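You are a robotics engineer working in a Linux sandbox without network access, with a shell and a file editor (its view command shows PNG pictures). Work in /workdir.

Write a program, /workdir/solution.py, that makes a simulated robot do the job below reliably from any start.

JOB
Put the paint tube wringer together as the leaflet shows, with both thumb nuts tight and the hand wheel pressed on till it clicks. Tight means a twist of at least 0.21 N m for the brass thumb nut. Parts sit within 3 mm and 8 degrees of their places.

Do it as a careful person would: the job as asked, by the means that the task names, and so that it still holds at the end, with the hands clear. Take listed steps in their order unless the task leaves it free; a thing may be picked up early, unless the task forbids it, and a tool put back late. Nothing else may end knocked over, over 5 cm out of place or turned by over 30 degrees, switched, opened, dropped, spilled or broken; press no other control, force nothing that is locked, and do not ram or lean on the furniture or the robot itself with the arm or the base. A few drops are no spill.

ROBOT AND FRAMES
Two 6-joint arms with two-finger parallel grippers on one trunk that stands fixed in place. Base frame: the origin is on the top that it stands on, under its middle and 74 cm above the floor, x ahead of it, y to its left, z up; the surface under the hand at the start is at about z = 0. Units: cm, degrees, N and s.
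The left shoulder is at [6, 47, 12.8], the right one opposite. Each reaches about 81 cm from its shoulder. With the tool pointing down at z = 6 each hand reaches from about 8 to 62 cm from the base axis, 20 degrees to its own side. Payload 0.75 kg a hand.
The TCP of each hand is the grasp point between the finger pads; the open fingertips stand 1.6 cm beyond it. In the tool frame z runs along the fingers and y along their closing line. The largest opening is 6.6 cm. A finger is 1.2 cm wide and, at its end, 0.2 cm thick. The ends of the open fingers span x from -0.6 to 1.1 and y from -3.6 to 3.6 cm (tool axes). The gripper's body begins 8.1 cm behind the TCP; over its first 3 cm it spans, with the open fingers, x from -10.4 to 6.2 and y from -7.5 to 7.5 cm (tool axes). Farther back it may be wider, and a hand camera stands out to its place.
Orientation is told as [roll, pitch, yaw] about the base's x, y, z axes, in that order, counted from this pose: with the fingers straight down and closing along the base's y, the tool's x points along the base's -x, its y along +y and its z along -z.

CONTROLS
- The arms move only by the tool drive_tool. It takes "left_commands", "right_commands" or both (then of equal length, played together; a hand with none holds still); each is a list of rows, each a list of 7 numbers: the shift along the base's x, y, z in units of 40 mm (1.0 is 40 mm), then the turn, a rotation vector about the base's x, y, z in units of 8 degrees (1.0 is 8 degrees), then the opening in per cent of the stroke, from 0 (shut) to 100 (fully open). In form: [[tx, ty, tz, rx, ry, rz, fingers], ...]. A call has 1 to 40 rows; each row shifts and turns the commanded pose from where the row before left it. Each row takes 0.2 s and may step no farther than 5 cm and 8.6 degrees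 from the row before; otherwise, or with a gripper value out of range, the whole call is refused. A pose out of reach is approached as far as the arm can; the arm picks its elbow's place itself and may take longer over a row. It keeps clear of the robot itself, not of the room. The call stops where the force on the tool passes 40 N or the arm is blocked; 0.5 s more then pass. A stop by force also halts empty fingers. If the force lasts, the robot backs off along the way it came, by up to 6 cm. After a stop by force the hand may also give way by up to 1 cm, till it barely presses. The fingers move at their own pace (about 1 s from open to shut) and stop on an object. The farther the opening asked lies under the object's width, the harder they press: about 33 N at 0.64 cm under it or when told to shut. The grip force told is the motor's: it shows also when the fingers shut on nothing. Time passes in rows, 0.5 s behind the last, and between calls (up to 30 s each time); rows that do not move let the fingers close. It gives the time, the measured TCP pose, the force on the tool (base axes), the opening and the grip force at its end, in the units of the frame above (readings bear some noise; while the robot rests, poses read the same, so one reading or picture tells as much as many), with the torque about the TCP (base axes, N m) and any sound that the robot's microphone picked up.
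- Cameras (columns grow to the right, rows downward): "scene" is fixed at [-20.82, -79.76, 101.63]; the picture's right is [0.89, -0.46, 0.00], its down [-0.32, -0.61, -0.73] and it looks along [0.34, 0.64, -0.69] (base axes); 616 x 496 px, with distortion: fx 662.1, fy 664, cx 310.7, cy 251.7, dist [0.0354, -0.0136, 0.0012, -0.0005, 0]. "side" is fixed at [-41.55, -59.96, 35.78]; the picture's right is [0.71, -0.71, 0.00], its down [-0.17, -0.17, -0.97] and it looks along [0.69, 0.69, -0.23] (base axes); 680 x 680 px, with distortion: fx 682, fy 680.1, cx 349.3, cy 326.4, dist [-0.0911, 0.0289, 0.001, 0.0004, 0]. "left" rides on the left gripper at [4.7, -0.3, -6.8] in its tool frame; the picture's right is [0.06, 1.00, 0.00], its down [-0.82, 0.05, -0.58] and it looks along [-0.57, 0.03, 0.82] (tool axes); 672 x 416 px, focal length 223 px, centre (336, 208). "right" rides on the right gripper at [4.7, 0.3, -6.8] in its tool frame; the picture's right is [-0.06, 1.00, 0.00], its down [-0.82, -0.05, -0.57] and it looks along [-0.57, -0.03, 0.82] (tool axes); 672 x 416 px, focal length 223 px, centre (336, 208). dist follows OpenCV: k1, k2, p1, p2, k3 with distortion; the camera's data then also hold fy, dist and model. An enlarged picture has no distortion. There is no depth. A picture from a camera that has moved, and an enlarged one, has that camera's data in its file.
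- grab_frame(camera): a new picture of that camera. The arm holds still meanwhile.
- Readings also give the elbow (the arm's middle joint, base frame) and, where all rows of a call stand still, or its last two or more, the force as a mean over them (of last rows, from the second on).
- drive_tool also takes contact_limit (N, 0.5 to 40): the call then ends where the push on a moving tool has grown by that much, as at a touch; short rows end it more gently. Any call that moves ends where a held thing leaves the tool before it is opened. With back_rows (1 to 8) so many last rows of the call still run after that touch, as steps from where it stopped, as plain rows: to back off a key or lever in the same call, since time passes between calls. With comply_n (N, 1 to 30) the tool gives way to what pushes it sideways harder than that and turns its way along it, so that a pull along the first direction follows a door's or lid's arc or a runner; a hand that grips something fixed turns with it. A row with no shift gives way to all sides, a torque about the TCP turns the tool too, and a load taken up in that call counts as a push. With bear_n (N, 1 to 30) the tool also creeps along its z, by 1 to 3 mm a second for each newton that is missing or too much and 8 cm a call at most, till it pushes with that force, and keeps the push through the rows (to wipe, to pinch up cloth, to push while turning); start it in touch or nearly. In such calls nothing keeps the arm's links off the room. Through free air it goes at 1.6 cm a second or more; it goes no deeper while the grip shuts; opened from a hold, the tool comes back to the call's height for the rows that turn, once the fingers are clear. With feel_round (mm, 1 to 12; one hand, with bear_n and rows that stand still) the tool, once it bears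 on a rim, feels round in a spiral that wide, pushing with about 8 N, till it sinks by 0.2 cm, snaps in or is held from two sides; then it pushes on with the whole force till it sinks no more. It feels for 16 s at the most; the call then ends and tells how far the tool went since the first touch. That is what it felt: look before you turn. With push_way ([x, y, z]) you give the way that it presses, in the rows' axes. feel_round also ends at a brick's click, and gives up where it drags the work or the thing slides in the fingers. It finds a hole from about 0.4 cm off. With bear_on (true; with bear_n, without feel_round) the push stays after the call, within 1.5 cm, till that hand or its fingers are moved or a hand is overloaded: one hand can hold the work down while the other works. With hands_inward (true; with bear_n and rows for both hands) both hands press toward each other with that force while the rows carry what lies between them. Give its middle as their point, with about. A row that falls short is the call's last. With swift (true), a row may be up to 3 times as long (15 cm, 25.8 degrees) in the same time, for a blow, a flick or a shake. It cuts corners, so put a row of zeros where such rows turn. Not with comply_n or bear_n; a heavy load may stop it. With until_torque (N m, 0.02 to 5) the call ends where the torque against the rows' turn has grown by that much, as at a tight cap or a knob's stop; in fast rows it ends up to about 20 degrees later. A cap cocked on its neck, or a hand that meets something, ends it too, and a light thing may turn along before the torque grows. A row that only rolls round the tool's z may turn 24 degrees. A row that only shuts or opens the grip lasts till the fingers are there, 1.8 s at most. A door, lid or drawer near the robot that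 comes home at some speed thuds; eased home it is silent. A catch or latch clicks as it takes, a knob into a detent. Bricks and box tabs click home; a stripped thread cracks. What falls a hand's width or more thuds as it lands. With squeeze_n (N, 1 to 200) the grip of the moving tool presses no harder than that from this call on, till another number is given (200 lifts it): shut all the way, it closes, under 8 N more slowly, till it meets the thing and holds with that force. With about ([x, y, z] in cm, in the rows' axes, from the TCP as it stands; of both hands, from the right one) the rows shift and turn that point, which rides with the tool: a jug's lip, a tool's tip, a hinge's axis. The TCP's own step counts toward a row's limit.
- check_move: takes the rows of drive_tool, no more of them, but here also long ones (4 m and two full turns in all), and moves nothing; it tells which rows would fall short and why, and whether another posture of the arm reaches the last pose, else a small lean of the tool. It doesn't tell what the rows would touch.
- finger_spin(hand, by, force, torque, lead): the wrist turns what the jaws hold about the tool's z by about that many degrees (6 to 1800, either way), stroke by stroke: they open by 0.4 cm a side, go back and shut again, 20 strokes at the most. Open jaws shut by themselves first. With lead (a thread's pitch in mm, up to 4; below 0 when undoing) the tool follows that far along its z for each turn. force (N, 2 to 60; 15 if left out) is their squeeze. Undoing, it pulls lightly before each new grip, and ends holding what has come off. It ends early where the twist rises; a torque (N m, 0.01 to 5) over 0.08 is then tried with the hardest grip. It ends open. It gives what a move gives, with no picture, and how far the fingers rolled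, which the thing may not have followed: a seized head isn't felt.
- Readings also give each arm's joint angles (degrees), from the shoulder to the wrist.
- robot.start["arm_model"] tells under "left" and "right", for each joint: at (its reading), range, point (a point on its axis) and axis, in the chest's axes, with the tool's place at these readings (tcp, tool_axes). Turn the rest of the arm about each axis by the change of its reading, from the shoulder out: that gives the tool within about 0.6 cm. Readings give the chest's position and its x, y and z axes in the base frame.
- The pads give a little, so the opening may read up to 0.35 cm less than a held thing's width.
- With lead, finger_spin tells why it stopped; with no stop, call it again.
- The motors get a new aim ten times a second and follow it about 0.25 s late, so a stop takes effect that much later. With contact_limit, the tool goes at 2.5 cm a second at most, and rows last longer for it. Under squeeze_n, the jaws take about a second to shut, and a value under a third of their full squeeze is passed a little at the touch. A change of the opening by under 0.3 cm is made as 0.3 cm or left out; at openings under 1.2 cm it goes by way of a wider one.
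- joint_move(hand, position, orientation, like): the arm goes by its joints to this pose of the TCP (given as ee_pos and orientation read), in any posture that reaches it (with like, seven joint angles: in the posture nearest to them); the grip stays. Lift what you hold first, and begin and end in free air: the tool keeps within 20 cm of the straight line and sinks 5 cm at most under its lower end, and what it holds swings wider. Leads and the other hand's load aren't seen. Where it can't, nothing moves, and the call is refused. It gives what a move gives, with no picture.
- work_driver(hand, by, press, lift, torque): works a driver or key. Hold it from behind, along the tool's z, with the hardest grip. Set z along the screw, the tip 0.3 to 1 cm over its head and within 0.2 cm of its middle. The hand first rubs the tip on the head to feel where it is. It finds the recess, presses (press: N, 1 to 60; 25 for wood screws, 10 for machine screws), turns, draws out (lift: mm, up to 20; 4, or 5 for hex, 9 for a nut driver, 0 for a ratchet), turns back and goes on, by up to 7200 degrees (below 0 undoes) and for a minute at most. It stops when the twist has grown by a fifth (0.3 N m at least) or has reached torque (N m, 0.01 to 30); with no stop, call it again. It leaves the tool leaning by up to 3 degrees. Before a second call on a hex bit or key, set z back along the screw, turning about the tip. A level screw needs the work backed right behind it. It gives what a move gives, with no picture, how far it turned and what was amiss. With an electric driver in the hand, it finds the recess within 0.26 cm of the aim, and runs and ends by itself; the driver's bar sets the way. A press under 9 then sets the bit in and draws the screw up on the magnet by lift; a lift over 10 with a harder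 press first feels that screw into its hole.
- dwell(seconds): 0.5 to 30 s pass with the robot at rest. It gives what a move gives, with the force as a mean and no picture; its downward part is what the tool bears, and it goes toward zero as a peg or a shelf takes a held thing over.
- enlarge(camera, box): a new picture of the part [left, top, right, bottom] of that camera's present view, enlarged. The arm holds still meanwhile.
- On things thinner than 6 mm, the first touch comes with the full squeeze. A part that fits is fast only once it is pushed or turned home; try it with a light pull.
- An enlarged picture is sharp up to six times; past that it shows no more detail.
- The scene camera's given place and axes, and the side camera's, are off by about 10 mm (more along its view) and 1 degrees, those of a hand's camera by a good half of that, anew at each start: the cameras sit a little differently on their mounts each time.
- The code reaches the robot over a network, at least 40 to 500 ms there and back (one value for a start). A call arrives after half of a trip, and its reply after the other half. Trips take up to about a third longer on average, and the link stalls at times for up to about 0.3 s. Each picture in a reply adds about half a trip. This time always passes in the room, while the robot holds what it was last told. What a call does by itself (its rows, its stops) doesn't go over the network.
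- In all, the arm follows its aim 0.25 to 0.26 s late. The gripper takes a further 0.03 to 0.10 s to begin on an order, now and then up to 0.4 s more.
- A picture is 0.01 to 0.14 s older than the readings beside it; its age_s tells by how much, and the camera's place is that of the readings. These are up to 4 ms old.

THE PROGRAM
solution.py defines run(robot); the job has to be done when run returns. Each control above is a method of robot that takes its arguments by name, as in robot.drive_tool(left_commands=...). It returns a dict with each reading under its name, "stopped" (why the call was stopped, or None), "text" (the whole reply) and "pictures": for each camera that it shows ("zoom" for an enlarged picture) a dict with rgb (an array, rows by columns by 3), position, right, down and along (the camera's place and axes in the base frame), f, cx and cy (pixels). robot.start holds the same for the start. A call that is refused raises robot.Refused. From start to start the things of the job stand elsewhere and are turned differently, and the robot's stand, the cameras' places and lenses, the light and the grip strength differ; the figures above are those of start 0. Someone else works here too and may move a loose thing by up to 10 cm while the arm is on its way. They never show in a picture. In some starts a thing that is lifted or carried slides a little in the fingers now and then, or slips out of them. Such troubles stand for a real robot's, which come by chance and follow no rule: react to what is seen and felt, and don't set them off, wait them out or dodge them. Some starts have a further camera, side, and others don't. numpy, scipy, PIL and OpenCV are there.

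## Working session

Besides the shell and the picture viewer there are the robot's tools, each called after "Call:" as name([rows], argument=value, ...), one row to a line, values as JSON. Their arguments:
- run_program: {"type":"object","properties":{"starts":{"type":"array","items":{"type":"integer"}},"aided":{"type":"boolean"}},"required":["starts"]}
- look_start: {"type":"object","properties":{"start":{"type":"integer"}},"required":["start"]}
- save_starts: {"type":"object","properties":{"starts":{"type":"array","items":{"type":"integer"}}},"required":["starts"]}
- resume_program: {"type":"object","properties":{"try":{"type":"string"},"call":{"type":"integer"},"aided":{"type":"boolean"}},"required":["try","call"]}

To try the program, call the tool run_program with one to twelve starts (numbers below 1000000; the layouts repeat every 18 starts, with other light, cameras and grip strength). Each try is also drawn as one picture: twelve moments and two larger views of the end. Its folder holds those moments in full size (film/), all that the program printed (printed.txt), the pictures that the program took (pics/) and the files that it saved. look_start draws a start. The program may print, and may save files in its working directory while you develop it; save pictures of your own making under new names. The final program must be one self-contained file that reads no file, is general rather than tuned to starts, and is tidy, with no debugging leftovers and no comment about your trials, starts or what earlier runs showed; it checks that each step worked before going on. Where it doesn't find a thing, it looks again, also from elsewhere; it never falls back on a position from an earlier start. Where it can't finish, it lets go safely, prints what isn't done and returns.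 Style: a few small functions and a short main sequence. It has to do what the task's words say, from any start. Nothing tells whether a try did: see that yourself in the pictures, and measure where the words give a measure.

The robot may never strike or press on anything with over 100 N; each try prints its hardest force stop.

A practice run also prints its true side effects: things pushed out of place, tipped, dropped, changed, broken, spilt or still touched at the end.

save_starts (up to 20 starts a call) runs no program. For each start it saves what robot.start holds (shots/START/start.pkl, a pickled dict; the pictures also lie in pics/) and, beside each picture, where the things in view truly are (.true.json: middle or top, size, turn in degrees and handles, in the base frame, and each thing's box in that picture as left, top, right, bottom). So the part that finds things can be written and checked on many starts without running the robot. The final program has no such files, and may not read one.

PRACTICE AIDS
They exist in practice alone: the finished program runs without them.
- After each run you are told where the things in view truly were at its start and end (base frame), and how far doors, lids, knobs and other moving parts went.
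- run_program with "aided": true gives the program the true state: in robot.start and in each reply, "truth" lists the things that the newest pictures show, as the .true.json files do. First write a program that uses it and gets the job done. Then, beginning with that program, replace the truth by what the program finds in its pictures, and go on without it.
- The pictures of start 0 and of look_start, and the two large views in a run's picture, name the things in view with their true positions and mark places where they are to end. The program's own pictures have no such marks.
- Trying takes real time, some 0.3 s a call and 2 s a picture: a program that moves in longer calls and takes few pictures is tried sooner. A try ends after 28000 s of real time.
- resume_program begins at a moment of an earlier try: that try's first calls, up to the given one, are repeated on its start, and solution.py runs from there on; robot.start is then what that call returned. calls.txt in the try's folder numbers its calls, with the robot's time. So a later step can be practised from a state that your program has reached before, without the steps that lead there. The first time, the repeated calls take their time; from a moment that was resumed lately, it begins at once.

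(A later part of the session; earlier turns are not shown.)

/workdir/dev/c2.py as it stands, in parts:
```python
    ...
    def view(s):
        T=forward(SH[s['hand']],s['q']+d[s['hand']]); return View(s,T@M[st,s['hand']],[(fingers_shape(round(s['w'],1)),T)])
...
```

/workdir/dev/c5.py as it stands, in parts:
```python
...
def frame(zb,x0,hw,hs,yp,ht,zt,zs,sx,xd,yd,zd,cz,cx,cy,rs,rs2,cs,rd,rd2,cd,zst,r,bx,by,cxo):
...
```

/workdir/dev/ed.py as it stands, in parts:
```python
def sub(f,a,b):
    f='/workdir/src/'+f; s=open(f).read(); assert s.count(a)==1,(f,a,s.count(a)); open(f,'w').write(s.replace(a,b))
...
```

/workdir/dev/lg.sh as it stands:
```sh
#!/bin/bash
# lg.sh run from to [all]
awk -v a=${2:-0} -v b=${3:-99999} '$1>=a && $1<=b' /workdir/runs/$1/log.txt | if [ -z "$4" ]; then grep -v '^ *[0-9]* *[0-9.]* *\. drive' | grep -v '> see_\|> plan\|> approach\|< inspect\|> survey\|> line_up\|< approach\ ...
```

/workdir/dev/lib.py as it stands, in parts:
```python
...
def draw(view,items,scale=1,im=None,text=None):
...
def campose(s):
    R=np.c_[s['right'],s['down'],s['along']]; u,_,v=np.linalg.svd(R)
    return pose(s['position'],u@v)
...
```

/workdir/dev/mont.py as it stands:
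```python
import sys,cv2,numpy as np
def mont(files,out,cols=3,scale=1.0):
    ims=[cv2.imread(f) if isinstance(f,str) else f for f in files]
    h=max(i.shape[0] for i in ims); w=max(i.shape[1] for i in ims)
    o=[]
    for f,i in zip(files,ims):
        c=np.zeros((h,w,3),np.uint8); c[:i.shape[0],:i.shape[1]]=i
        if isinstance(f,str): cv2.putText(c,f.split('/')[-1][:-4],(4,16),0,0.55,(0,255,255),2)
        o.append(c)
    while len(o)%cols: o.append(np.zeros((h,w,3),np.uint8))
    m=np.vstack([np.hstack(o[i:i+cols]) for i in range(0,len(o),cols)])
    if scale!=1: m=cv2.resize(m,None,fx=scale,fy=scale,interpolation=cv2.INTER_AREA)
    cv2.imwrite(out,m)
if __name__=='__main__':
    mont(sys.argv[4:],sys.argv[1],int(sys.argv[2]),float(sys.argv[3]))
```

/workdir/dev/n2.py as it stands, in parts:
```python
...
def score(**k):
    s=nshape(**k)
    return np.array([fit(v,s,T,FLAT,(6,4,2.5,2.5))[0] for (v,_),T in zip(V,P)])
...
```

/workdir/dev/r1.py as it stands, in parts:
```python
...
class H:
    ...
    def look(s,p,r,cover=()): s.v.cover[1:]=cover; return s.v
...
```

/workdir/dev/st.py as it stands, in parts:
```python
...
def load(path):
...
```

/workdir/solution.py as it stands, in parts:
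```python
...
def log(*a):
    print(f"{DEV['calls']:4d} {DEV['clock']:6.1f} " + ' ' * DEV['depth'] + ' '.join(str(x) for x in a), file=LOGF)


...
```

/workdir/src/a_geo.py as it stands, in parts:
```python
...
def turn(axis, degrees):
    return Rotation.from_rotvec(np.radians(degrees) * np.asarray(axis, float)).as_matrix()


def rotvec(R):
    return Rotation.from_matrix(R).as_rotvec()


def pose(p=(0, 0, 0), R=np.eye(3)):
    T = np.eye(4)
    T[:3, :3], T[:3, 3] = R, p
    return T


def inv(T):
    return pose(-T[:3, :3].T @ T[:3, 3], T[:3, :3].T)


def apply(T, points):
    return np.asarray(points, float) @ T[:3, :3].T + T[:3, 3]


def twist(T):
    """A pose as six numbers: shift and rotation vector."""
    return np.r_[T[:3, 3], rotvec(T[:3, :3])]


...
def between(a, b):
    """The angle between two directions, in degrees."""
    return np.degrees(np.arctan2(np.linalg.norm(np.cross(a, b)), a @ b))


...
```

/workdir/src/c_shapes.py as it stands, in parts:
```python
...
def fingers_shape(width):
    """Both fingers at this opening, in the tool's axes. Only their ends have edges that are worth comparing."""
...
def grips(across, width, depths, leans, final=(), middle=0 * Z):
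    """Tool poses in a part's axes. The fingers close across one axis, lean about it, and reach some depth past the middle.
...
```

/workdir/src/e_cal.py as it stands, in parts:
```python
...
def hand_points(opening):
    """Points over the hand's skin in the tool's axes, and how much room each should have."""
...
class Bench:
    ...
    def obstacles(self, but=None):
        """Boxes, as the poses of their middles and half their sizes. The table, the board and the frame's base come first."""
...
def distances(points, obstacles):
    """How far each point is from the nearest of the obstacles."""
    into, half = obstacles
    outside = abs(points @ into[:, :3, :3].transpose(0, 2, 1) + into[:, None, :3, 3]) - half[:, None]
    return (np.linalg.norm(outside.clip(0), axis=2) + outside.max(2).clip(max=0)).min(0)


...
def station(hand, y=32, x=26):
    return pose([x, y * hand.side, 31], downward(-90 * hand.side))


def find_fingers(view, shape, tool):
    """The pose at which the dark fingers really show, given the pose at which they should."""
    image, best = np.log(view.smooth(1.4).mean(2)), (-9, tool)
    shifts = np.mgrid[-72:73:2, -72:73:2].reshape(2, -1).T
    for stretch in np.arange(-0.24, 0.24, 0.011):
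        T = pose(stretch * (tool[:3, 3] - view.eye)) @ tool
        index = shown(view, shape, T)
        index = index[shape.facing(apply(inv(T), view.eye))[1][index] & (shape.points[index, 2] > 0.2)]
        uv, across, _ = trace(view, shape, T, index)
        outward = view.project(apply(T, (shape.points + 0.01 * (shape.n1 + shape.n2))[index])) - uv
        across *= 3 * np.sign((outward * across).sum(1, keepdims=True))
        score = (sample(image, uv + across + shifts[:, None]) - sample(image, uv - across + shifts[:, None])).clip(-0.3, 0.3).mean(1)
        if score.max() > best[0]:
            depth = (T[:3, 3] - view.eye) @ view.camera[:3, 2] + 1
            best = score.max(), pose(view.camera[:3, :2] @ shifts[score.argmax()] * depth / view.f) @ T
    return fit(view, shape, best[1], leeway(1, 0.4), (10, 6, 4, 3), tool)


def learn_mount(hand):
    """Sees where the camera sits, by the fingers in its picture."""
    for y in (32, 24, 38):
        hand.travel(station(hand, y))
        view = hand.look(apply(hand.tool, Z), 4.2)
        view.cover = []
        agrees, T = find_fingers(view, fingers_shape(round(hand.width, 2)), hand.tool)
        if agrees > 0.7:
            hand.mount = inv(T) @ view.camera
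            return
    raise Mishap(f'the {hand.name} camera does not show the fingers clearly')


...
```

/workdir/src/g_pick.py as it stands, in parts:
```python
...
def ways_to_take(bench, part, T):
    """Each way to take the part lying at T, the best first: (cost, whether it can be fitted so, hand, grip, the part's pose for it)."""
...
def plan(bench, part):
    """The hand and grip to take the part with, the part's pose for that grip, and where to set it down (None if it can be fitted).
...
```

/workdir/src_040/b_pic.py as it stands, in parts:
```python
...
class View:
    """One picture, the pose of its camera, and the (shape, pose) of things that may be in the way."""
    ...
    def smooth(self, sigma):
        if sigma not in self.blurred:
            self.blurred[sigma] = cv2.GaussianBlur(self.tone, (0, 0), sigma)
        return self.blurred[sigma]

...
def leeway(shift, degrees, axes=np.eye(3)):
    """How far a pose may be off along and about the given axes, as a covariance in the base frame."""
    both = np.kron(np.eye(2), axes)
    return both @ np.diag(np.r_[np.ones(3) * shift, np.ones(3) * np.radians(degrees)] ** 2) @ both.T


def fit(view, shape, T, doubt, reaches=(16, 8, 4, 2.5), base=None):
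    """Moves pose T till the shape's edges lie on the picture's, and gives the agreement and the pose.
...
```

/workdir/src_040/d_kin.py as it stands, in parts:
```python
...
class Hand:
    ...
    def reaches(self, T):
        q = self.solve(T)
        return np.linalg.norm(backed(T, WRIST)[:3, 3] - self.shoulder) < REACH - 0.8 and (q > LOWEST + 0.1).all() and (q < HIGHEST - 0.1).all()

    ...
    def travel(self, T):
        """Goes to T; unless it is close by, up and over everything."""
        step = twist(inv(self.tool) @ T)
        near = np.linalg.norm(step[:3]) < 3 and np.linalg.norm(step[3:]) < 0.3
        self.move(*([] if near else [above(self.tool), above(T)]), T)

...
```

```bash
cd /workdir; cat dev/lib.py; head -30 runs/044_start58/log.txt | cut -c1-250; ls runs/044_start58/pics; cat runs/044_start58/calls.txt | cut -c1-200; ls runs | tr '\n' ' '
```

```text
import sys,glob,pickle,json,time
sys.path.insert(0,'/workdir/dev')
LOG=[]
for _f in sorted(glob.glob('/workdir/src/[a-y]_*.py')): exec(compile(open(_f).read(),_f,'exec'))
from mont import mont
np.set_printoptions(precision=2,suppress=True,linewidth=250)
def draw(view,items,scale=1,im=None,text=None):
    if im is None: im=cv2.resize(view.rgb[...,::-1],None,fx=scale,fy=scale,interpolation=cv2.INTER_CUBIC)
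    for k,(shape,T) in enumerate(items):
        idx=shown(view,shape,T,most=5000)
        for u in view.project(apply(T,shape.points[idx])):
            u=(u+.5)*scale-.5
            cv2.circle(im,(int(round(u[0]*8)),int(round(u[1]*8))),6,[(255,0,255),(0,0,255),(255,128,0),(0,200,255)][k%4],-1,cv2.LINE_AA,3)
    if text: cv2.putText(im,text,(4,22),0,0.8,(0,255,255),2)
    return im
def campose(s):
    R=np.c_[s['right'],s['down'],s['along']]; u,_,v=np.linalg.svd(R)
    return pose(s['position'],u@v)
ST=[1,3,4,6,7,8,9,10,14,17]
def shots(st): return pickle.load(open(f'/workdir/runs/012_start{st}/log.pkl','rb'))[1]
def truth(st):
    T={}
    for f in sorted(glob.glob(f'/workdir/shots/{st}/pics/*.true.json')):
        for t in json.load(open(f))['things']:
            T[(t['name'],tuple(t['centre']))]=t
    return list(T.values())
   0    0.0 > calibrate 
   0    0.0  > learn_mount left
   1    5.3   . drive_ l 23  [25.82 32.29 31.27] w 6.6 F [ 3.3 -2.5  0.4] tq [-0.21, -0.19, 0.05]  
   3    9.0   . drive_ l 11  [26.39 23.5  30.75] w 6.6 F [-4.   6.6 -6.8] tq [0.04, 0.15, -0.01]  
   5   13.1   . drive_ l 13  [25.77 38.33 31.34] w 6.6 F [ 6.  -3.6  5. ] tq [-0.02, -0.15, 0.04]  
   6   13.1  ! learn_mount the left camera does not show the fingers clearly
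   6   13.1 ! calibrate the left camera does not show the fingers clearly
   6   13.1 Traceback (most recent call last):
  File "solution.py", line 1634, in run
    prepare(bench)
    ~~~~~~~^^^^^^^
  File "solution.py", line 1361, in prepare
    calibrate(bench)
    ~~~~~~~~~^^^^^^^
  File "solution.py", line 1503, in g
    r = f(*a, **k)
  File "solution.py", line 819, in calibrate
    learn_mount(hand)
    ~~~~~~~~~~~^^^^^^
  File "solution.py", line 1503, in g
    r = f(*a, **k)
  File "solution.py", line 790, in learn_mount
    raise Mishap(f'the {hand.name} camera does not show the fingers clearly')
<run_path>.Mishap: the left camera does not show the fingers clearly

   6   13.1 END real 19
000_left.json
000_left.png
000_right.json
000_right.png
000_scene.json
000_scene.png
000_side.json
000_side.png
003_zoom.json
003_zoom.png
005_zoom.json
005_zoom.png
008_zoom.json
008_zoom.png
1 5.3 s drive_tool
2 5.5 s enlarge
3 9.0 s drive_tool
4 9.2 s enlarge
5 13.1 s drive_tool
6 13.3 s enlarge
002_start0 003_start0 004_start0 004_start1 004_start4 005_start0 005_start2 006_start0 006_start1 007_start0 007_start1 008_start0 008_start1 008_start2 008_start3 009_start2 009_start3 010_start2 010_start3 010_start5 011_start2 012_start1 012_start10 012_start14 012_start17 012_start3 012_start4 012_start6 012_start7 012_start8 012_start9 013_start0 014_start0 015_start0 015_start2 016_start0 016_start2 017_start2 018_start2 019_start2 020_start2 021_start0 021_start10 021_start14 021_start2 021_start3 021_start4 021_start6 021_start9 022_start0 022_start2 023_start2 024_start2 025_start2 026_start2 027_start2 028_start2 029_start2 030_start2 031_start2 032_start2 033_start2 034_start2 035_start2 036_start2 037_start18 037_start19 037_start21 037_start22 037_start24 037_start27 037_start28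 037_start32 039_start36 040_start36 040_start37 040_start39 040_start40 040_start42 040_start43 040_start44 040_start45 040_start46 040_start53 041_start36 042_start39 043_start39 044_start54 044_start55 044_start56 044_start57 044_start58 044_start59 044_start60 044_start65 044_start66 044_start67 044_start69 044_start70 
```

```bash
cd /workdir/dev; cat > m1.py <<'E'
from st import *
from multiprocessing import Pool
def firstviews(run,n):
    d='/workdir/runs/'+run
    pics=sorted(glob.glob(d+'/pics/*_zoom.json'),key=lambda f:int(f.split('/')[-1].split('_')[0]))[:n]
    out=[]
    for f in pics:
        s=json.load(open(f)); s['rgb']=cv2.imread(f[:-5]+'.png')[...,::-1]
        C=campose(s); side=1 if C[1,3]>0 else -1
        m=pose([4.7,-0.3*side,-6.8],Rotation.from_matrix(np.c_[[0.06*side,1,0],[-0.82,0.05*side,-0.575],[-0.572,0.033*side,0.82]]).as_matrix())
        out.append((View(s,C),C@inv(m),side))
    return out
def one(run):
    res=[]
    for k,(v,tool,side) in enumerate(firstviews(run,3 if run=='044_start58' else 2)):
        sh=fingers_shape(6.6)
        a,T=find_fingers(v,sh,tool)
        res.append((side,round(a,2),twist(inv(tool)@T)[:3].round(2)))
        cv2.imwrite(f'/workdir/v/f_{run}_{k}.png',draw(v,[(sh,T)],text=f'{run} {a:.2f}'))
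    return run,res
if __name__=='__main__':
    runs=[r.split('/')[-1] for p in ('037','040','044') for r in sorted(glob.glob(f'/workdir/runs/{p}_*'))]
    for r in Pool(4).map(one,runs): print(*r)
E
nproc; python3 m1.py; python3 mont.py ../v/a.png 2 1 ../v/f_044_start58_*.png
```

```text
2
037_start18 [(1, 0.91, array([ 0.77,  0.3 , -0.98])), (-1, 0.89, array([ 0.53,  0.11, -1.28]))]
037_start19 [(1, 0.81, array([-0.49, -0.07, -0.16])), (-1, 0.81, array([ 0.13,  0.18, -0.85]))]
037_start21 [(1, 0.9, array([ 0.01,  0.43, -0.1 ])), (-1, 0.88, array([-0.5 ,  0.26,  0.92]))]
037_start22 [(1, 0.88, array([ 0.09, -0.53, -0.44])), (-1, 0.91, array([0.67, 0.13, 0.16]))]
037_start24 [(1, 0.93, array([0.13, 0.92, 0.59])), (-1, 0.81, array([-0.28, -0.29, -0.17]))]
037_start27 [(1, 0.85, array([ 0.04, -0.59,  1.23])), (-1, 0.87, array([-0.61, -0.81,  0.05]))]
037_start28 [(1, 0.77, array([-0.81, -0.5 , -0.14])), (-1, 0.85, array([-0.74,  0.3 ,  0.57]))]
037_start32 [(1, 0.9, array([ 0.2 ,  0.44, -0.23])), (-1, 0.92, array([ 1.05,  0.04, -0.7 ]))]
040_start36 [(1, 0.91, array([-0.6 ,  0.08,  0.65])), (-1, 0.9, array([ 0.07, -0.12,  0.04]))]
040_start37 [(1, 0.88, array([-0.33,  0.04,  0.38])), (-1, 0.84, array([-0.42,  0.37,  0.4 ]))]
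040_start39 [(1, 0.84, array([-0.45, -0.08, -0.36])), (-1, 0.8, array([-0.55, -0.13, -0.16]))]
040_start40 [(1, 0.89, array([-0.22,  0.13,  0.38])), (-1, 0.92, array([ 0.43, -0.15,  0.28]))]
040_start42 [(1, 0.87, array([ 0.85, -0.19, -1.48])), (-1, 0.87, array([-0.32, -0.28,  0.17]))]
040_start43 [(1, 0.9, array([ 0.26, -0.08,  0.14])), (-1, 0.86, array([ 0.53, -0.23,  0.39]))]
040_start44 [(1, 0.89, array([ 1.06,  0.25, -0.84])), (-1, 0.89, array([0.09, 0.12, 0.55]))]
040_start45 [(1, 0.92, array([-0.74,  0.04,  0.95])), (-1, 0.85, array([-0.4 ,  0.1 ,  0.26]))]
040_start46 [(1, 0.86, array([ 0.94, -0.52, -0.97])), (-1, 0.9, array([-0.05,  0.09,  0.75]))]
040_start53 [(1, 0.88, array([ 0.23,  0.17, -0.32])), (-1, 0.88, array([-0.34,  0.28,  0.08]))]
044_start54 [(1, 0.89, array([ 0.47, -0.06, -0.91])), (-1, 0.91, array([-0.03,  0.19,  0.73]))]
044_start55 [(1, 0.9, array([ 0.27, -0.16,  0.31])), (-1, 0.9, array([ 0.34, -0.06,  0.38]))]
044_start56 [(1, 0.89, array([ 0.28, -0.17,  0.49])), (-1, 0.81, array([ 0.67, -0.03, -0.6 ]))]
044_start57 [(1, 0.92, array([ 0.73, -0.23, -0.45])), (-1, 0.89, array([0.49, 0.44, 0.03]))]
044_start58 [(1, 0.61, array([ 0.05, -0.77, -0.29])), (1, 0.62, array([ 0.05, -0.77, -0.28])), (1, 0.63, array([ 0.05, -0.77, -0.3 ]))]
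044_start59 [(1, 0.89, array([-1.17,  0.35,  0.94])), (-1, 0.86, array([-0.87,  0.08,  1.15]))]
044_start60 [(1, 0.84, array([-0.7 , -0.48,  0.09])), (-1, 0.84, array([-0.57,  0.27,  0.48]))]
044_start65 [(1, 0.91, array([-0.17,  0.35,  0.57])), (-1, 0.83, array([-0.3 ,  0.45,  0.6 ]))]
044_start66 [(1, 0.88, array([-0.65,  0.07,  0.03])), (-1, 0.9, array([ 0.08, -0.36,  1.04]))]
044_start67 [(1, 0.91, array([-0.3 ,  0.41,  0.54])), (-1, 0.89, array([-0.04,  0.11,  0.61]))]
044_start69 [(1, 0.9, array([-0.66,  0.48,  0.63])), (-1, 0.87, array([ 0.03, -0.02, -0.92]))]
044_start70 [(1, 0.82, array([-0.11,  0.11, -0.61])), (-1, 0.83, array([ 0.85,  0.25, -0.44]))]
```

View /workdir/v/a.png

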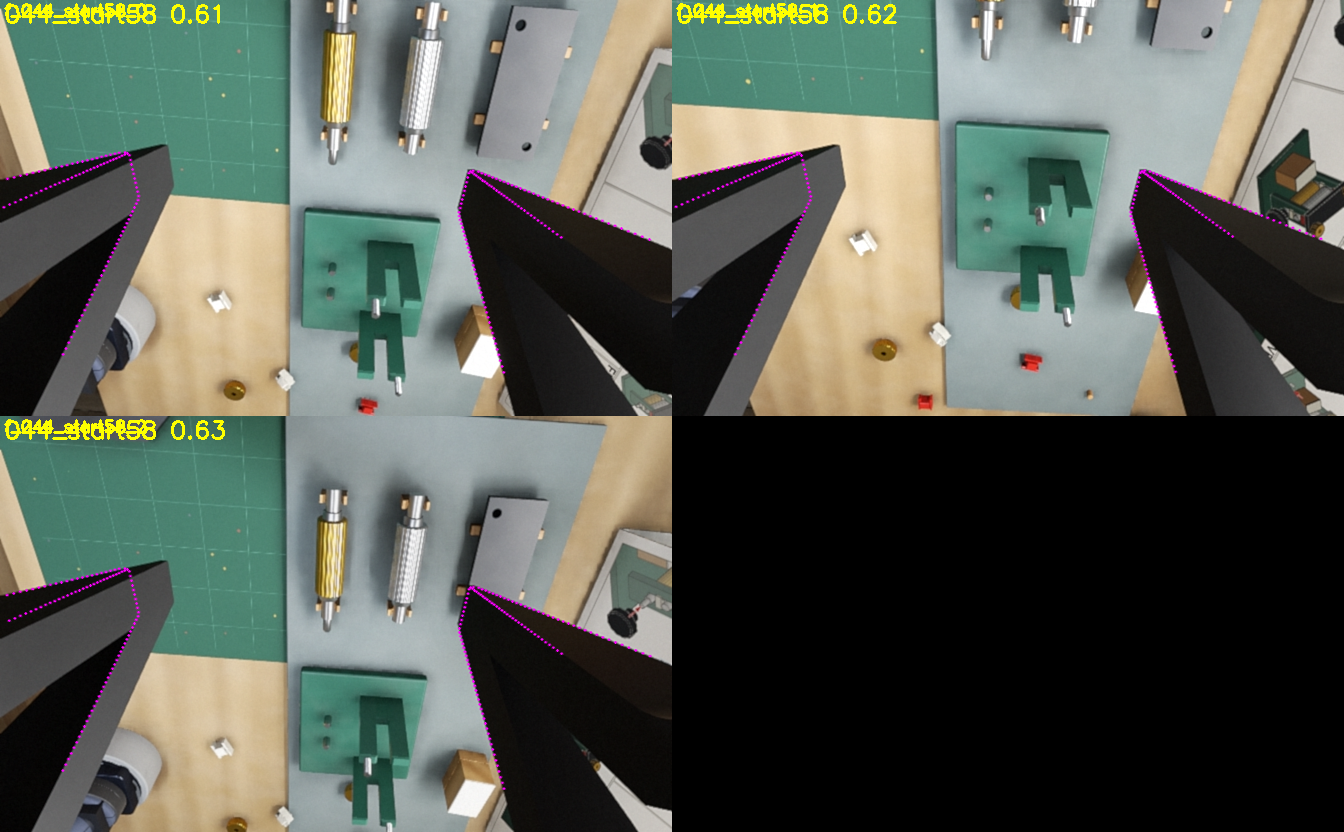

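```bash
cd /workdir/dev; cat ed.py; cp -r ../src ../src_044; python3 - <<'E'
from ed import *
sub('e_cal.py',"""    image, best = np.log(view.smooth(1.4).mean(2)), (-9, tool)
""","""    image, fits = np.log(view.smooth(1.4).mean(2)), []
""")
sub('e_cal.py',"""        if score.max() > best[0]:
            depth = (T[:3, 3] - view.eye) @ view.camera[:3, 2] + 1
            best = score.max(), pose(view.camera[:3, :2] @ shifts[score.argmax()] * depth / view.f) @ T
    return fit(view, shape, best[1], leeway(1, 0.4), (10, 6, 4, 3), tool)
""","""        depth = (T[:3, 3] - view.eye) @ view.camera[:3, 2] + 1
        T = pose(view.camera[:3, :2] @ shifts[score.argmax()] * depth / view.f) @ T
        fits.append(fit(view, shape, T, leeway(1, 0.4), (10, 6, 4, 3), tool))
    return best(fits)
""")
E
time python3 m1.py
```

```text
def sub(f,a,b):
    f='/workdir/src/'+f; s=open(f).read(); assert s.count(a)==1,(f,a,s.count(a)); open(f,'w').write(s.replace(a,b))
def swap(f,first,after,new):
    """Replaces from the text `first` up to the text `after`."""
    f='/workdir/src/'+f; s=open(f).read(); i=s.index(first); j=s.index(after,i+1) if after else len(s); open(f,'w').write(s[:i]+new+s[j:])
037_start18 [(1, 0.91, array([ 0.77,  0.3 , -0.98])), (-1, 0.89, array([ 0.53,  0.11, -1.28]))]
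037_start19 [(1, 0.82, array([-0.49, -0.07, -0.16])), (-1, 0.81, array([ 0.13,  0.18, -0.85]))]
037_start21 [(1, 0.9, array([ 0.01,  0.43, -0.1 ])), (-1, 0.88, array([-0.5 ,  0.26,  0.92]))]
037_start22 [(1, 0.88, array([ 0.09, -0.53, -0.44])), (-1, 0.91, array([0.67, 0.13, 0.16]))]
037_start24 [(1, 0.93, array([0.13, 0.92, 0.59])), (-1, 0.81, array([-0.28, -0.29, -0.17]))]
037_start27 [(1, 0.85, array([ 0.04, -0.59,  1.23])), (-1, 0.87, array([-0.61, -0.81,  0.05]))]
037_start28 [(1, 0.77, array([-0.81, -0.5 , -0.15])), (-1, 0.85, array([-0.74,  0.3 ,  0.57]))]
037_start32 [(1, 0.9, array([ 0.2 ,  0.44, -0.23])), (-1, 0.92, array([ 1.05,  0.04, -0.7 ]))]
040_start36 [(1, 0.91, array([-0.6 ,  0.08,  0.65])), (-1, 0.9, array([ 0.07, -0.12,  0.04]))]
040_start37 [(1, 0.89, array([-0.33,  0.04,  0.38])), (-1, 0.84, array([-0.42,  0.37,  0.4 ]))]
040_start39 [(1, 0.84, array([-0.45, -0.08, -0.36])), (-1, 0.8, array([-0.55, -0.13, -0.16]))]
040_start40 [(1, 0.89, array([-0.22,  0.13,  0.38])), (-1, 0.92, array([ 0.43, -0.15,  0.28]))]
040_start42 [(1, 0.87, array([ 0.85, -0.19, -1.48])), (-1, 0.87, array([-0.32, -0.27,  0.17]))]
040_start43 [(1, 0.9, array([ 0.26, -0.08,  0.14])), (-1, 0.86, array([ 0.53, -0.22,  0.38]))]
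040_start44 [(1, 0.89, array([ 1.06,  0.25, -0.84])), (-1, 0.89, array([0.09, 0.12, 0.55]))]
040_start45 [(1, 0.92, array([-0.74,  0.04,  0.95])), (-1, 0.86, array([-0.4 ,  0.1 ,  0.26]))]
040_start46 [(1, 0.86, array([ 0.94, -0.52, -0.97])), (-1, 0.9, array([-0.05,  0.09,  0.75]))]
040_start53 [(1, 0.88, array([ 0.23,  0.16, -0.32])), (-1, 0.88, array([-0.34,  0.28,  0.08]))]
044_start54 [(1, 0.89, array([ 0.47, -0.06, -0.91])), (-1, 0.91, array([-0.03,  0.19,  0.73]))]
044_start55 [(1, 0.9, array([ 0.27, -0.16,  0.31])), (-1, 0.9, array([ 0.34, -0.06,  0.38]))]
044_start56 [(1, 0.89, array([ 0.28, -0.17,  0.49])), (-1, 0.81, array([ 0.67, -0.03, -0.6 ]))]
044_start57 [(1, 0.92, array([ 0.73, -0.23, -0.45])), (-1, 0.89, array([0.49, 0.44, 0.03]))]
044_start58 [(1, 0.86, array([-0.34, -0.44,  0.82])), (1, 0.86, array([-0.34, -0.44,  0.82])), (1, 0.87, array([-0.34, -0.44,  0.83]))]
044_start59 [(1, 0.89, array([-1.17,  0.35,  0.94])), (-1, 0.86, array([-0.87,  0.08,  1.15]))]
044_start60 [(1, 0.84, array([-0.7 , -0.48,  0.09])), (-1, 0.84, array([-0.57,  0.27,  0.48]))]
044_start65 [(1, 0.91, array([-0.17,  0.35,  0.57])), (-1, 0.83, array([-0.3 ,  0.45,  0.6 ]))]
044_start66 [(1, 0.88, array([-0.65,  0.07,  0.03])), (-1, 0.9, array([ 0.08, -0.36,  1.04]))]
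044_start67 [(1, 0.91, array([-0.3 ,  0.41,  0.54])), (-1, 0.89, array([-0.04,  0.11,  0.61]))]
044_start69 [(1, 0.9, array([-0.66,  0.48,  0.63])), (-1, 0.87, array([ 0.03, -0.02, -0.92]))]
044_start70 [(1, 0.83, array([-0.11,  0.11, -0.61])), (-1, 0.83, array([ 0.85,  0.25, -0.44]))]
real	0m45.140s
user	1m26.640s
sys	0m1.017s
```

```bash
cd /workdir/dev; python3 - <<'E'
from ed import *
sub('e_cal.py',"np.mgrid[-72:73:2, -72:73:2]","np.mgrid[-90:91:2, -90:91:2]")
sub('e_cal.py',"np.arange(-0.24, 0.24, 0.011)","np.arange(-0.3, 0.3, 0.012)")
sub('e_cal.py',"""    for y in (32, 24, 38):
        hand.travel(station(hand, y))
        view = hand.look(apply(hand.tool, Z), 4.2)""","""    for y, least in ((32, 0.74), (24, 0.7), (38, 0.6)):
        hand.travel(station(hand, y))
        view = hand.look(apply(hand.tool, Z), 4.2)""")
sub('e_cal.py',"        if agrees > 0.7:\n            hand.mount","        if agrees > least:\n            hand.mount")
E
./lg.sh 044_start56 128 290 | cut -c1-200 | head -120
```

```text
 128 472.9 see BLOCK 0.82 [28.08 14.05 1.45] rot [ 0.2 0. 14.4] true [27.9, 13.8, 1.3] yaw 104.0 tilt 0 #61 up [0. 0. 1.] OK [0.82 0.28 0.49 0.82]
 128 472.9 > grasp left white spacer block grip(w1.75 z[-0.5 0. -0.87] p[0.6 0. 1.04] True) [28.08 14.05 1.45]
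 130 477.0 see BLOCK 0.75 [28.07 14.09 1.44] rot [-0.2 0.1 14.3] true [27.9, 13.8, 1.3] yaw 104.0 tilt 0 #62
 134 481.5 see BLOCK 0.66 [28.14 14.05 5.48] rot [ 0.4 0.8 15. ] true [28.0, 13.7, 5.4] yaw 104.0 tilt 1 #63
 134 481.5 < see_held 0.09 cpu 0.2
 140 491.0 DROPPED white spacer block [27.45 7.2 19. ]
 140 491.0 CHECKPOINT get white spacer block real 1487 cpu 280
 140 491.0 > fetch white spacer block
 142 496.7 > inspect left white spacer block [20.85 13.5 1.79]
 143 496.7 see BLOCK 0.67 [21. 13.55 1.54] rot [ -0.4 1. 140.1] true [20.6, 13.4, 1.3] yaw -130.0 tilt 0 #64 up [-0.01 0.01 1. ] OK [0.67 0.35 0.3 0.67 0.46 0.5 ]
 143 496.7 < survey None cpu 11.1
 143 496.7 > rake white spacer block
 143 496.7 > way_to_rake white spacer block
 143 496.7 < way_to_rake (left,[21. 13.55 4.45],[3.46 2. 0. ]) cpu 2.4
 144 516.0 > inspect left white spacer block [21. 13.55 1.54]
 145 516.0 see BLOCK 0.73 [20.81 13.71 1.42] rot [ -0.2 0.8 140. ] true [20.6, 13.4, 1.3] yaw -130.0 tilt 0 #65 up [-0.01 0.01 1. ] OK [0.73 0.33 0.47 0.73 0.73 0.72 0.51 0.73]
 145 516.0 > way_to_rake white spacer block
 145 516.0 < way_to_rake (left,[20.81 13.71 4.33],[3.46 2. 0. ]) cpu 2.4
 146 527.0 > inspect left white spacer block [20.81 13.71 1.42]
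 147 527.0 see BLOCK 0.77 [20.81 13.7 1.42] rot [ 0. 0.2 140.2] true [20.6, 13.4, 1.3] yaw -130.0 tilt 0 #66 up [-0. 0. 1.] OK [0.77 0.28 0.21 0.77]
 149 533.6 bear 2 20.62985138389898 13.866477167981838 4.365759765901789 -> 20.654385704440468 13.814390840149924 4.035104568449739 F [1.55, -1.81, 4.27] 
 151 544.0 > inspect left white spacer block [23.24 15.1 1.42] 4
 152 544.0 see BLOCK 0.75 [20.79 13.52 1.47] rot [ -0.9 0.7 139.2] true [20.6, 13.2, 1.3] yaw -132.0 tilt 0 #67 up [-0.02 0. 1. ] OK [0.75 0.35 0.36 0.75 0.74 0.5 0.48 0.75]
 152 544.0 < rake None cpu 16.1
 152 544.0 > rake white spacer block
 152 544.0 > way_to_rake white spacer block
 152 544.0 < way_to_rake (left,[20.79 13.52 4.38],[3.46 2. 0. ]) cpu 3.0
 153 555.8 > inspect left white spacer block [20.79 13.52 1.47]
 154 555.8 see BLOCK 0.75 [20.77 13.53 1.42] rot [ -0.1 0.6 138.8] true [20.6, 13.2, 1.3] yaw -132.0 tilt 0 #68 up [-0. 0.01 1. ] OK [0.75 0.35 0.5 0.75]
 154 555.8 > way_to_rake white spacer block
 154 555.8 < way_to_rake (left,[20.77 13.53 4.33],[3.46 2. 0. ]) cpu 3.1
 155 563.0 > inspect left white spacer block [20.77 13.53 1.42]
 156 563.0 see BLOCK 0.74 [20.75 13.52 1.41] rot [ -0.1 0.7 138.8] true [20.6, 13.2, 1.3] yaw -132.0 tilt 0 #69 up [-0. 0.01 1. ] OK [0.74 0.35 0.44 0.74 0.74 0.74 0.46 0.74]
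 158 572.2 bear 2 20.838859969129146 13.802737263986986 4.339612839751801 -> 20.833978967705836 13.760567027466172 4.039023149265002 F [1.62, -2.0, 4.15] 
 160 582.7 > inspect left white spacer block [23.18 14.92 1.41] 4
 161 582.7 see BLOCK 0.69 [20.6 13.32 1.47] rot [ -0.2 0.7 136.3] true [20.4, 13.0, 1.3] yaw -134.0 tilt 0 #70 up [-0.01 0.01 1. ] OK [0.69 0.37 0.37 0.69 0.69 0.51 0.53 0.69]
 161 582.7 < rake None cpu 19.3
 161 582.7 > rake white spacer block
 161 582.7 > way_to_rake white spacer block
 161 582.7 < way_to_rake (left,[20.6 13.32 4.37],[3.46 2. 0. ]) cpu 3.0
 162 594.8 > inspect left white spacer block [20.6 13.32 1.47]
 163 594.8 see BLOCK 0.76 [20.59 13.35 1.46] rot [ -0.1 0.6 136.1] true [20.4, 13.0, 1.3] yaw -134.0 tilt 0 #71 up [-0. 0.01 1. ] OK [0.76 0.36 0.51 0.76]
 163 594.8 > way_to_rake white spacer block
 163 594.8 < way_to_rake (left,[20.59 13.35 4.36],[3.46 2. 0. ]) cpu 3.0
 164 601.6 > inspect left white spacer block [20.59 13.35 1.46]
 165 601.6 see BLOCK 0.77 [20.61 13.32 1.41] rot [ -0.1 0.5 136.1] true [20.4, 13.0, 1.3] yaw -134.0 tilt 0 #72 up [-0. 0.01 1. ] OK [0.77 0.36 0.53 0.77]
 167 608.0 bear 2 20.586153887926013 13.566573845176253 4.079956215172807 -> 20.59022410178701 13.523819090477064 3.7797082598067995 F [0.84, -2.23, 4.4] 
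 169 618.7 > inspect left white spacer block [23.03 14.72 1.41] 4
 170 618.7 see BLOCK 0.70 [20.56 13.21 1.43] rot [ -0.4 0.8 134.7] true [20.4, 12.9, 1.3] yaw -136.0 tilt 0 #73 up [-0.01 0.01 1. ] OK [0.7 0.4 0.38 0.7 0.7 0.53 0.49 0.7 ]
 170 618.7 < rake None cpu 16.2
 170 618.7 > rake white spacer block
 170 618.7 > way_to_rake white spacer block
 170 618.7 < way_to_rake (left,[20.56 13.21 4.34],[3.46 2. 0. ]) cpu 3.0
 171 630.9 > inspect left white spacer block [20.56 13.21 1.43]
 172 630.9 see BLOCK 0.76 [20.55 13.21 1.41] rot [ -0.2 0.5 134.5] true [20.4, 12.9, 1.3] yaw -136.0 tilt 0 #74 up [-0. 0.01 1. ] OK [0.76 0.32 0.52 0.76]
 172 630.9 > way_to_rake white spacer block
 172 630.9 < way_to_rake (left,[20.55 13.21 4.32],[3.46 2. 0. ]) cpu 3.1
 173 638.2 > inspect left white spacer block [20.55 13.21 1.41]
 174 638.2 see BLOCK 0.72 [20.52 13.24 1.41] rot [ -0. 0.8 134.4] true [20.4, 12.9, 1.3] yaw -136.0 tilt 0 #75 up [-0. 0.01 1. ] OK [0.72 0.36 0.51 0.72 0.72 0.72 0.46 0.72]
 176 646.5 bear 2 20.50563064232285 13.205230019182704 4.30929223375707 -> 20.521721146449785 13.214284032399112 3.9983801747059253 F [0.16, -1.13, 3.59] 
 178 657.0 > inspect left white spacer block [22.95 14.64 1.41] 4
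 179 657.0 see BLOCK 0.69 [20.51 13.24 1.39] rot [ -0.4 1. 132.7] true [20.3, 12.9, 1.3] yaw -138.0 tilt 0 #76 up [-0.01 0.01 1. ] OK [0.69 0.4 0.35 0.69 0.69 0.62 0.45 0.69]
 179 657.0 < rake None cpu 17.5
 179 657.0 > rake white spacer block
 179 657.0 > way_to_rake white spacer block
 179 657.0 < way_to_rake (left,[20.51 13.24 4.3 ],[3.46 2. 0. ]) cpu 2.6
 180 667.5 > inspect left white spacer block [20.51 13.24 1.39]
 181 667.5 see BLOCK 0.76 [20.49 13.19 1.47] rot [ -0. 0.6 132.6] true [20.3, 12.9, 1.3] yaw -138.0 tilt 0 #77 up [-0. 0.01 1. ] OK [0.76 0.31 0.52 0.76]
 181 667.5 > way_to_rake white spacer block
 181 667.5 < way_to_rake (left,[20.49 13.19 4.38],[3.46 2. 0. ]) cpu 3.2
 182 674.8 > inspect left white spacer block [20.49 13.19 1.47]
 183 674.8 see BLOCK 0.76 [20.47 13.23 1.4 ] rot [ -0. 0.6 132.5] true [20.3, 12.9, 1.3] yaw -138.0 tilt 0 #78 up [-0. 0.01 1. ] OK [0.76 0.37 0.53 0.76]
 185 681.0 bear 2 20.42851814422037 13.119532365492054 4.443892745955274 -> 20.421375401082095 13.136444046649506 4.0435559914500665 F [1.04, -2.39, 4.21] 
 187 691.5 > inspect left white spacer block [22.89 14.63 1.4 ] 4
 188 691.5 see BLOCK 0.71 [20.46 13.16 1.4 ] rot [ -0.4 0.7 133.2] true [20.3, 12.9, 1.3] yaw -138.0 tilt 0 #79 up [-0.01 0.01 1. ] OK [0.71 0.39 0.34 0.71 0.71 0.52 0.56 0.71]
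 188 691.5 < rake None cpu 15.1
 188 691.5 > rake white spacer block
 188 691.5 > way_to_rake white spacer block
 188 691.5 < way_to_rake (left,[20.46 13.16 4.3 ],[-3.46 2. 0. ]) cpu 2.9
 189 702.7 > inspect left white spacer block [20.46 13.16 1.4 ]
 190 702.7 see BLOCK 0.76 [20.41 13.21 1.38] rot [ -0.1 0.3 133.1] true [20.3, 12.9, 1.3] yaw -138.0 tilt 0 #80 up [-0. 0. 1.] OK [0.76 0.34 0.52 0.76]
 190 702.7 > way_to_rake white spacer block
 190 702.7 < way_to_rake (left,[20.41 13.21 4.28],[-3.46 2. 0. ]) cpu 3.1
 191 712.7 > inspect left white spacer block [20.41 13.21 1.38]
 192 712.7 see BLOCK 0.78 [20.44 13.21 1.39] rot [ -0. 0.1 133. ] true [20.3, 12.9, 1.3] yaw -138.0 tilt 0 #81 up [-0. 0. 1.] OK [0.78 0.28 0.3 0.78]
 194 719.0 bear 2 20.2873521604073 13.126603609104494 4.27641886862677 -> 20.322009898366073 13.0647449518376 3.95576036794656 F [0.99, -2.21, 4.24] 
 196 729.5 > inspect left white spacer block [18.01 14.61 1.39] 4
 197 729.5 see BLOCK 0.80 [20.42 13.49 1.53] rot [ -0.5 0.9 132.5] true [20.3, 13.1, 1.3] yaw -138.0 tilt 0 #82 up [-0.01 0.01 1. ] OK [0.8 0.37 0.59 0.8 ]
 197 729.5 < rake None cpu 13.1
 197 729.5 > rake white spacer block
 197 729.5 > way_to_rake white spacer block
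 197 729.5 < way_to_rake (left,[20.42 13.49 4.44],[-3.46 2. 0. ]) cpu 2.5
 198 738.3 > inspect left white spacer block [20.42 13.49 1.53]
 199 738.3 see BLOCK 0.77 [20.43 13.44 1.42] rot [ -0. 0.5 132.3] true [20.3, 13.1, 1.3] yaw -138.0 tilt 0 #83 up [-0. 0.01 1. ] OK [0.77 0.31 0.52 0.77]
 199 738.3 > way_to_rake white spacer block
 199 738.3 < way_to_rake (left,[20.43 13.44 4.33],[-3.46 2. 0. ]) cpu 3.0
 200 748.1 > inspect left white spacer block [20.43 13.44 1.42]
 201 748.1 see BLOCK 0.71 [20.44 13.4 1.43] rot [ -0.3 0.2 132.2] true [20.3, 13.1, 1.3] yaw -138.0 tilt 0 #84 up [-0. 0. 1.] OK [0.71 0.31 0.36 0.71 0.71 0.55 0.45 0.71]
 203 757.6 bear 2 20.46760741501441 13.756531415731038 4.220869152042525 -> 20.455586532438822 13.765567277059304 3.8699537597992126 F [0.81, -0.69, 3.7] 
 205 768.1 > inspect left white spacer block [18.02 14.8 1.43] 4
 206 768.1 see BLOCK 0.82 [20.66 13.57 1.48] rot [ -0.5 1.1 130.7] true [20.5, 13.2, 1.3] yaw -140.0 tilt 0 #85 up [-0.01 0.01 1. ] OK [0.82 0.36 0.45 0.82]
 206 768.1 < rake None cpu 16.0
 206 768.1 > rake white spacer block
 206 768.1 > way_to_rake white spacer block
 206 768.1 < way_to_rake (left,[20.66 13.57 4.4 ],[3.46 2. 0. ]) cpu 3.2
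 207 778.2 > inspect left white spacer block [20.66 13.57 1.48]
 208 778.2 see BLOCK 0.76 [20.68 13.52 1.4 ] rot [ 0.1 0.6 130.5] true [20.5, 13.2, 1.3] yaw -140.0 tilt 0 #86 up [-0. 0.01 1. ] OK [0.76 0.36 0.51 0.76]
 208 778.2 > way_to_rake white spacer block
 208 778.2 < way_to_rake (left,[20.68 13.52 4.3 ],[3.46 2. 0. ]) cpu 2.4
 209 784.4 > inspect left white spacer block [20.68 13.52 1.4 ]
 210 784.4 see BLOCK 0.77 [20.67 13.51 1.4 ] rot [ -0.3 -0.2 130.5] true [20.5, 13.2, 1.3] yaw -140.0 tilt 0 #87 up [-0. -0. 1.] OK [0.77 0.31 0.47 0.77]
 212 791.0 bear 2 20.900199799310478 13.79332851233334 4.139132502242216 -> 20.795443032091878 13.748358459403427 3.789836915235064 F [1.27, -1.97, 4.2] 
 214 801.5 > inspect left white spacer block [23.1 14.91 1.4 ] 4
 215 801.5 see BLOCK 0.70 [21.24 13.88 1.62] rot [ 21.7 46.8 122.1] true [21.0, 13.6, 1.5] yaw -141.0 tilt 42 #88 up [-0.01 0.67 0.75] OK [0.35 0.36 0.36 0.34 0.46 0.7 0.36 0.44]
 215 801.5 < rake None cpu 15.8
 215 801.5 ! approach it keeps lying elsewhere
 215 801.5 ! fetch it keeps lying elsewhere
 219 812.2 CHECKPOINT get white spacer block real 2247 cpu 422
 219 812.2 > fetch white spacer block
 219 812.2 > rake white spacer block
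```

```bash
cd /workdir/dev; cat > p3.py <<'E'
from st import *
b=load('044_start56/ck_140.pkl'); p=b.parts[1] if b.parts[1].pose is None else b.parts[2]
print(b.frame[:3,3],np.degrees(rotvec(b.frame[:3,:3])))
print([(q.name,None if q.pose is None else q.pose[:3,3]) for q in b.parts])
p.pose=pose([20.81,13.71,1.42],turn(Z,140))
t=time.time(); w=ways_to_take(b,p,p.pose); print(len(w),time.time()-t)
for c,f,h,g,P in w[:10]: print(round(c,2),f,h.name,g.width,g.pose[:3,2],g.final)
print(plan(b,p))
h=b.hands['left']; ob=b.obstacles(p)
for g in p.kind.grips[::2]:
    T=p.pose@g.pose
    pts,want=hand_points(g.width+1)
    d=distances(apply(T,pts),ob)/want; k=d.argmin()
    print(g.width,g.pose[:3,2],round(between(T[:3,2],-Z)),h.reaches(T),round(d[k],2),pts[k],apply(T,pts[k]))
E
python3 p3.py
```

```text
[24.23  4.28  0.  ] [0.   0.   0.45]
[('brass roller', array([20.27, 24.07,  2.41])), ('white spacer block', None), ('white spacer block', array([ 28.43, -10.92,   1.65])), ('steel roller', array([26.87, 24.05,  2.26])), ('red pressure block', array([  7.5 , -23.23,   0.87])), ('red pressure block', array([ 22.74, -32.89,   0.84])), ('bridge plate', array([34.85, 24.21,  2.05])), ('thumb nut', array([ 6.82, -8.05,  0.66])), ('thumb nut', array([ 25.96, -27.73,   0.34])), ('tube bed', array([38.31, 11.55,  3.27])), ('hand wheel', array([ 36.46, -20.25,   2.12]))]
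0 0.2088766098022461
None
1.75 [ 0.97  0.   -0.26] 75 False -2.57 [ 1.37  2.63 -0.8 ] [20.87 10.23  0.62]
1.75 [ 0.87  0.   -0.5 ] 60 False -1.85 [1.11 2.28 0.  ] [20.57 10.94  1.06]
1.75 [ 0.71  0.   -0.71] 45 False -1.17 [1.11 2.28 0.  ] [20.6  10.91  1.48]
1.75 [ 0.5   0.   -0.87] 30 True -0.58 [0.89 1.97 0.7 ] [20.32 11.55  1.41]
1.75 [ 0.26  0.   -0.97] 15 True -0.52 [0.89 1.97 0.7 ] [20.3  11.57  1.67]
1.75 [ 0.  0. -1.] 0 True -0.22 [0.89 1.97 0.7 ] [20.22 11.63  1.92]
1.75 [-0.26  0.   -0.97] 15 True -0.19 [-1.37 -2.63 -0.8 ] [21.09 16.91  3.  ]
1.75 [-0.5   0.   -0.87] 30 True -0.89 [-1.69 -3.07 -1.8 ] [20.52 17.97  3.17]
1.75 [-0.71  0.   -0.71] 45 True -1.63 [-1.69 -3.07 -1.8 ] [20.24 18.19  2.35]
1.75 [-0.87  0.   -0.5 ] 60 False -1.35 [-11.   -2.6  -9.6] [11.1  25.25 -2.71]
1.75 [-0.97  0.   -0.26] 75 False -2.36 [-9.25 -2.6  -9.6 ] [12.66 23.95 -4.72]
1.75 [-1.  0. -0.] 90 False -2.16 [-5.75 -2.6  -9.6 ] [14.21 22.64 -4.33]
1.75 [ 0.97  0.   -0.26] 75 False -2.57 [-1.37 -2.63 -0.8 ] [20.87 10.23  0.62]
1.75 [ 0.87  0.   -0.5 ] 60 False -1.85 [-1.11 -2.28  0.  ] [20.57 10.94  1.06]
1.75 [ 0.71  0.   -0.71] 45 True -1.17 [-1.11 -2.28  0.  ] [20.6  10.91  1.48]
1.75 [ 0.5   0.   -0.87] 30 True -0.58 [-0.89 -1.97  0.7 ] [20.32 11.55  1.41]
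1.75 [ 0.26  0.   -0.97] 15 True -0.52 [-0.89 -1.97  0.7 ] [20.3  11.57  1.67]
1.75 [ 0.  0. -1.] 0 True -0.22 [-0.89 -1.97  0.7 ] [20.22 11.63  1.92]
1.75 [-0.26  0.   -0.97] 15 True -0.19 [ 1.37  2.63 -0.8 ] [21.09 16.91  3.  ]
1.75 [-0.5   0.   -0.87] 30 True -0.89 [ 1.69  3.07 -1.8 ] [20.52 17.97  3.17]
1.75 [-0.71  0.   -0.71] 45 True -1.63 [ 1.69  3.07 -1.8 ] [20.24 18.19  2.35]
1.75 [-0.87  0.   -0.5 ] 60 False -1.19 [ 0.    3.07 -1.8 ] [20.79 17.73  2.92]
1.75 [-0.97  0.   -0.26] 75 False -1.4 [ 0.    3.07 -1.8 ] [20.56 17.93  2.2 ]
1.75 [-1.  0. -0.] 90 False -2.39 [ 6.2 -1.  -8.6] [12.66 19.24 -4.78]
2.1 [ 0.   -0.97 -0.26] 75 True -2.57 [ 1.37 -2.81 -0.8 ] [21.49 10.16  0.62]
2.1 [ 0.   -0.87 -0.5 ] 60 True -1.93 [ 1.11 -2.45  0.  ] [21.66 10.91  1.06]
2.1 [ 0.   -0.71 -0.71] 45 True -1.17 [ 1.11 -2.45  0.  ] [21.64 10.88  1.48]
2.1 [ 0.   -0.5  -0.87] 30 True -0.6 [ 0.89 -2.15  0.7 ] [21.8  11.55  1.41]
2.1 [ 0.   -0.26 -0.97] 15 True -0.53 [ 0.89 -2.15  0.7 ] [21.82 11.57  1.67]
2.1 [ 0.  0. -1.] 0 True -0.29 [ 1.3  -6.14 -8.95] [24.68  8.77 11.57]
2.1 [ 0.    0.26 -0.97] 15 True -0.25 [ 2.6 -7.5 -7.6] [26.41  8.71 10.59]
2.1 [ 0.    0.5  -0.87] 30 True -0.88 [-1.69  3.25 -1.8 ] [20.23 18.07  3.17]
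2.1 [ 0.    0.71 -0.71] 45 True -1.64 [-1.69  3.25 -1.8 ] [20.45 18.34  2.35]
2.1 [ 0.    0.87 -0.5 ] 60 True -1.65 [-11.   -2.6  -9.6] [32.35 23.42 -2.71]
2.1 [ 0.    0.97 -0.26] 75 True -2.48 [ -9.25  -2.6  -10.97] [31.89 22.88 -4.37]
2.1 [ 0.  1. -0.] 90 True -2.46 [-5.75 -2.6  -9.6 ] [29.74 20.31 -4.33]
2.1 [ 0.   -0.97 -0.26] 75 True -2.57 [-1.37  2.81 -0.8 ] [21.49 10.16  0.62]
2.1 [ 0.   -0.87 -0.5 ] 60 True -1.93 [-1.11  2.45  0.  ] [21.66 10.91  1.06]
2.1 [ 0.   -0.71 -0.71] 45 True -1.17 [-1.11  2.45  0.  ] [21.64 10.88  1.48]
2.1 [ 0.   -0.5  -0.87] 30 True -0.6 [-0.89  2.15  0.7 ] [21.8  11.55  1.41]
2.1 [ 0.   -0.26 -0.97] 15 True -0.53 [-0.89  2.15  0.7 ] [21.82 11.57  1.67]
2.1 [ 0.  0. -1.] 0 True -0.29 [-1.3   6.14 -8.95] [24.68  8.77 11.57]
2.1 [ 0.    0.26 -0.97] 15 True -0.25 [-2.6  7.5 -7.6] [26.41  8.71 10.59]
2.1 [ 0.    0.5  -0.87] 30 True -0.88 [ 1.69 -3.25 -1.8 ] [20.23 18.07  3.17]
2.1 [ 0.    0.71 -0.71] 45 True -1.64 [ 1.69 -3.25 -1.8 ] [20.45 18.34  2.35]
2.1 [ 0.    0.87 -0.5 ] 60 True -1.28 [ 0.   -3.25 -1.8 ] [19.99 17.79  2.92]
2.1 [ 0.    0.97 -0.26] 75 True -1.56 [ 6.2 -1.  -6.7] [25.98 21.43 -2.52]
2.1 [ 0.  1. -0.] 90 False -2.39 [ 6.2 -1.  -8.6] [26.34 21.86 -4.78]
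```

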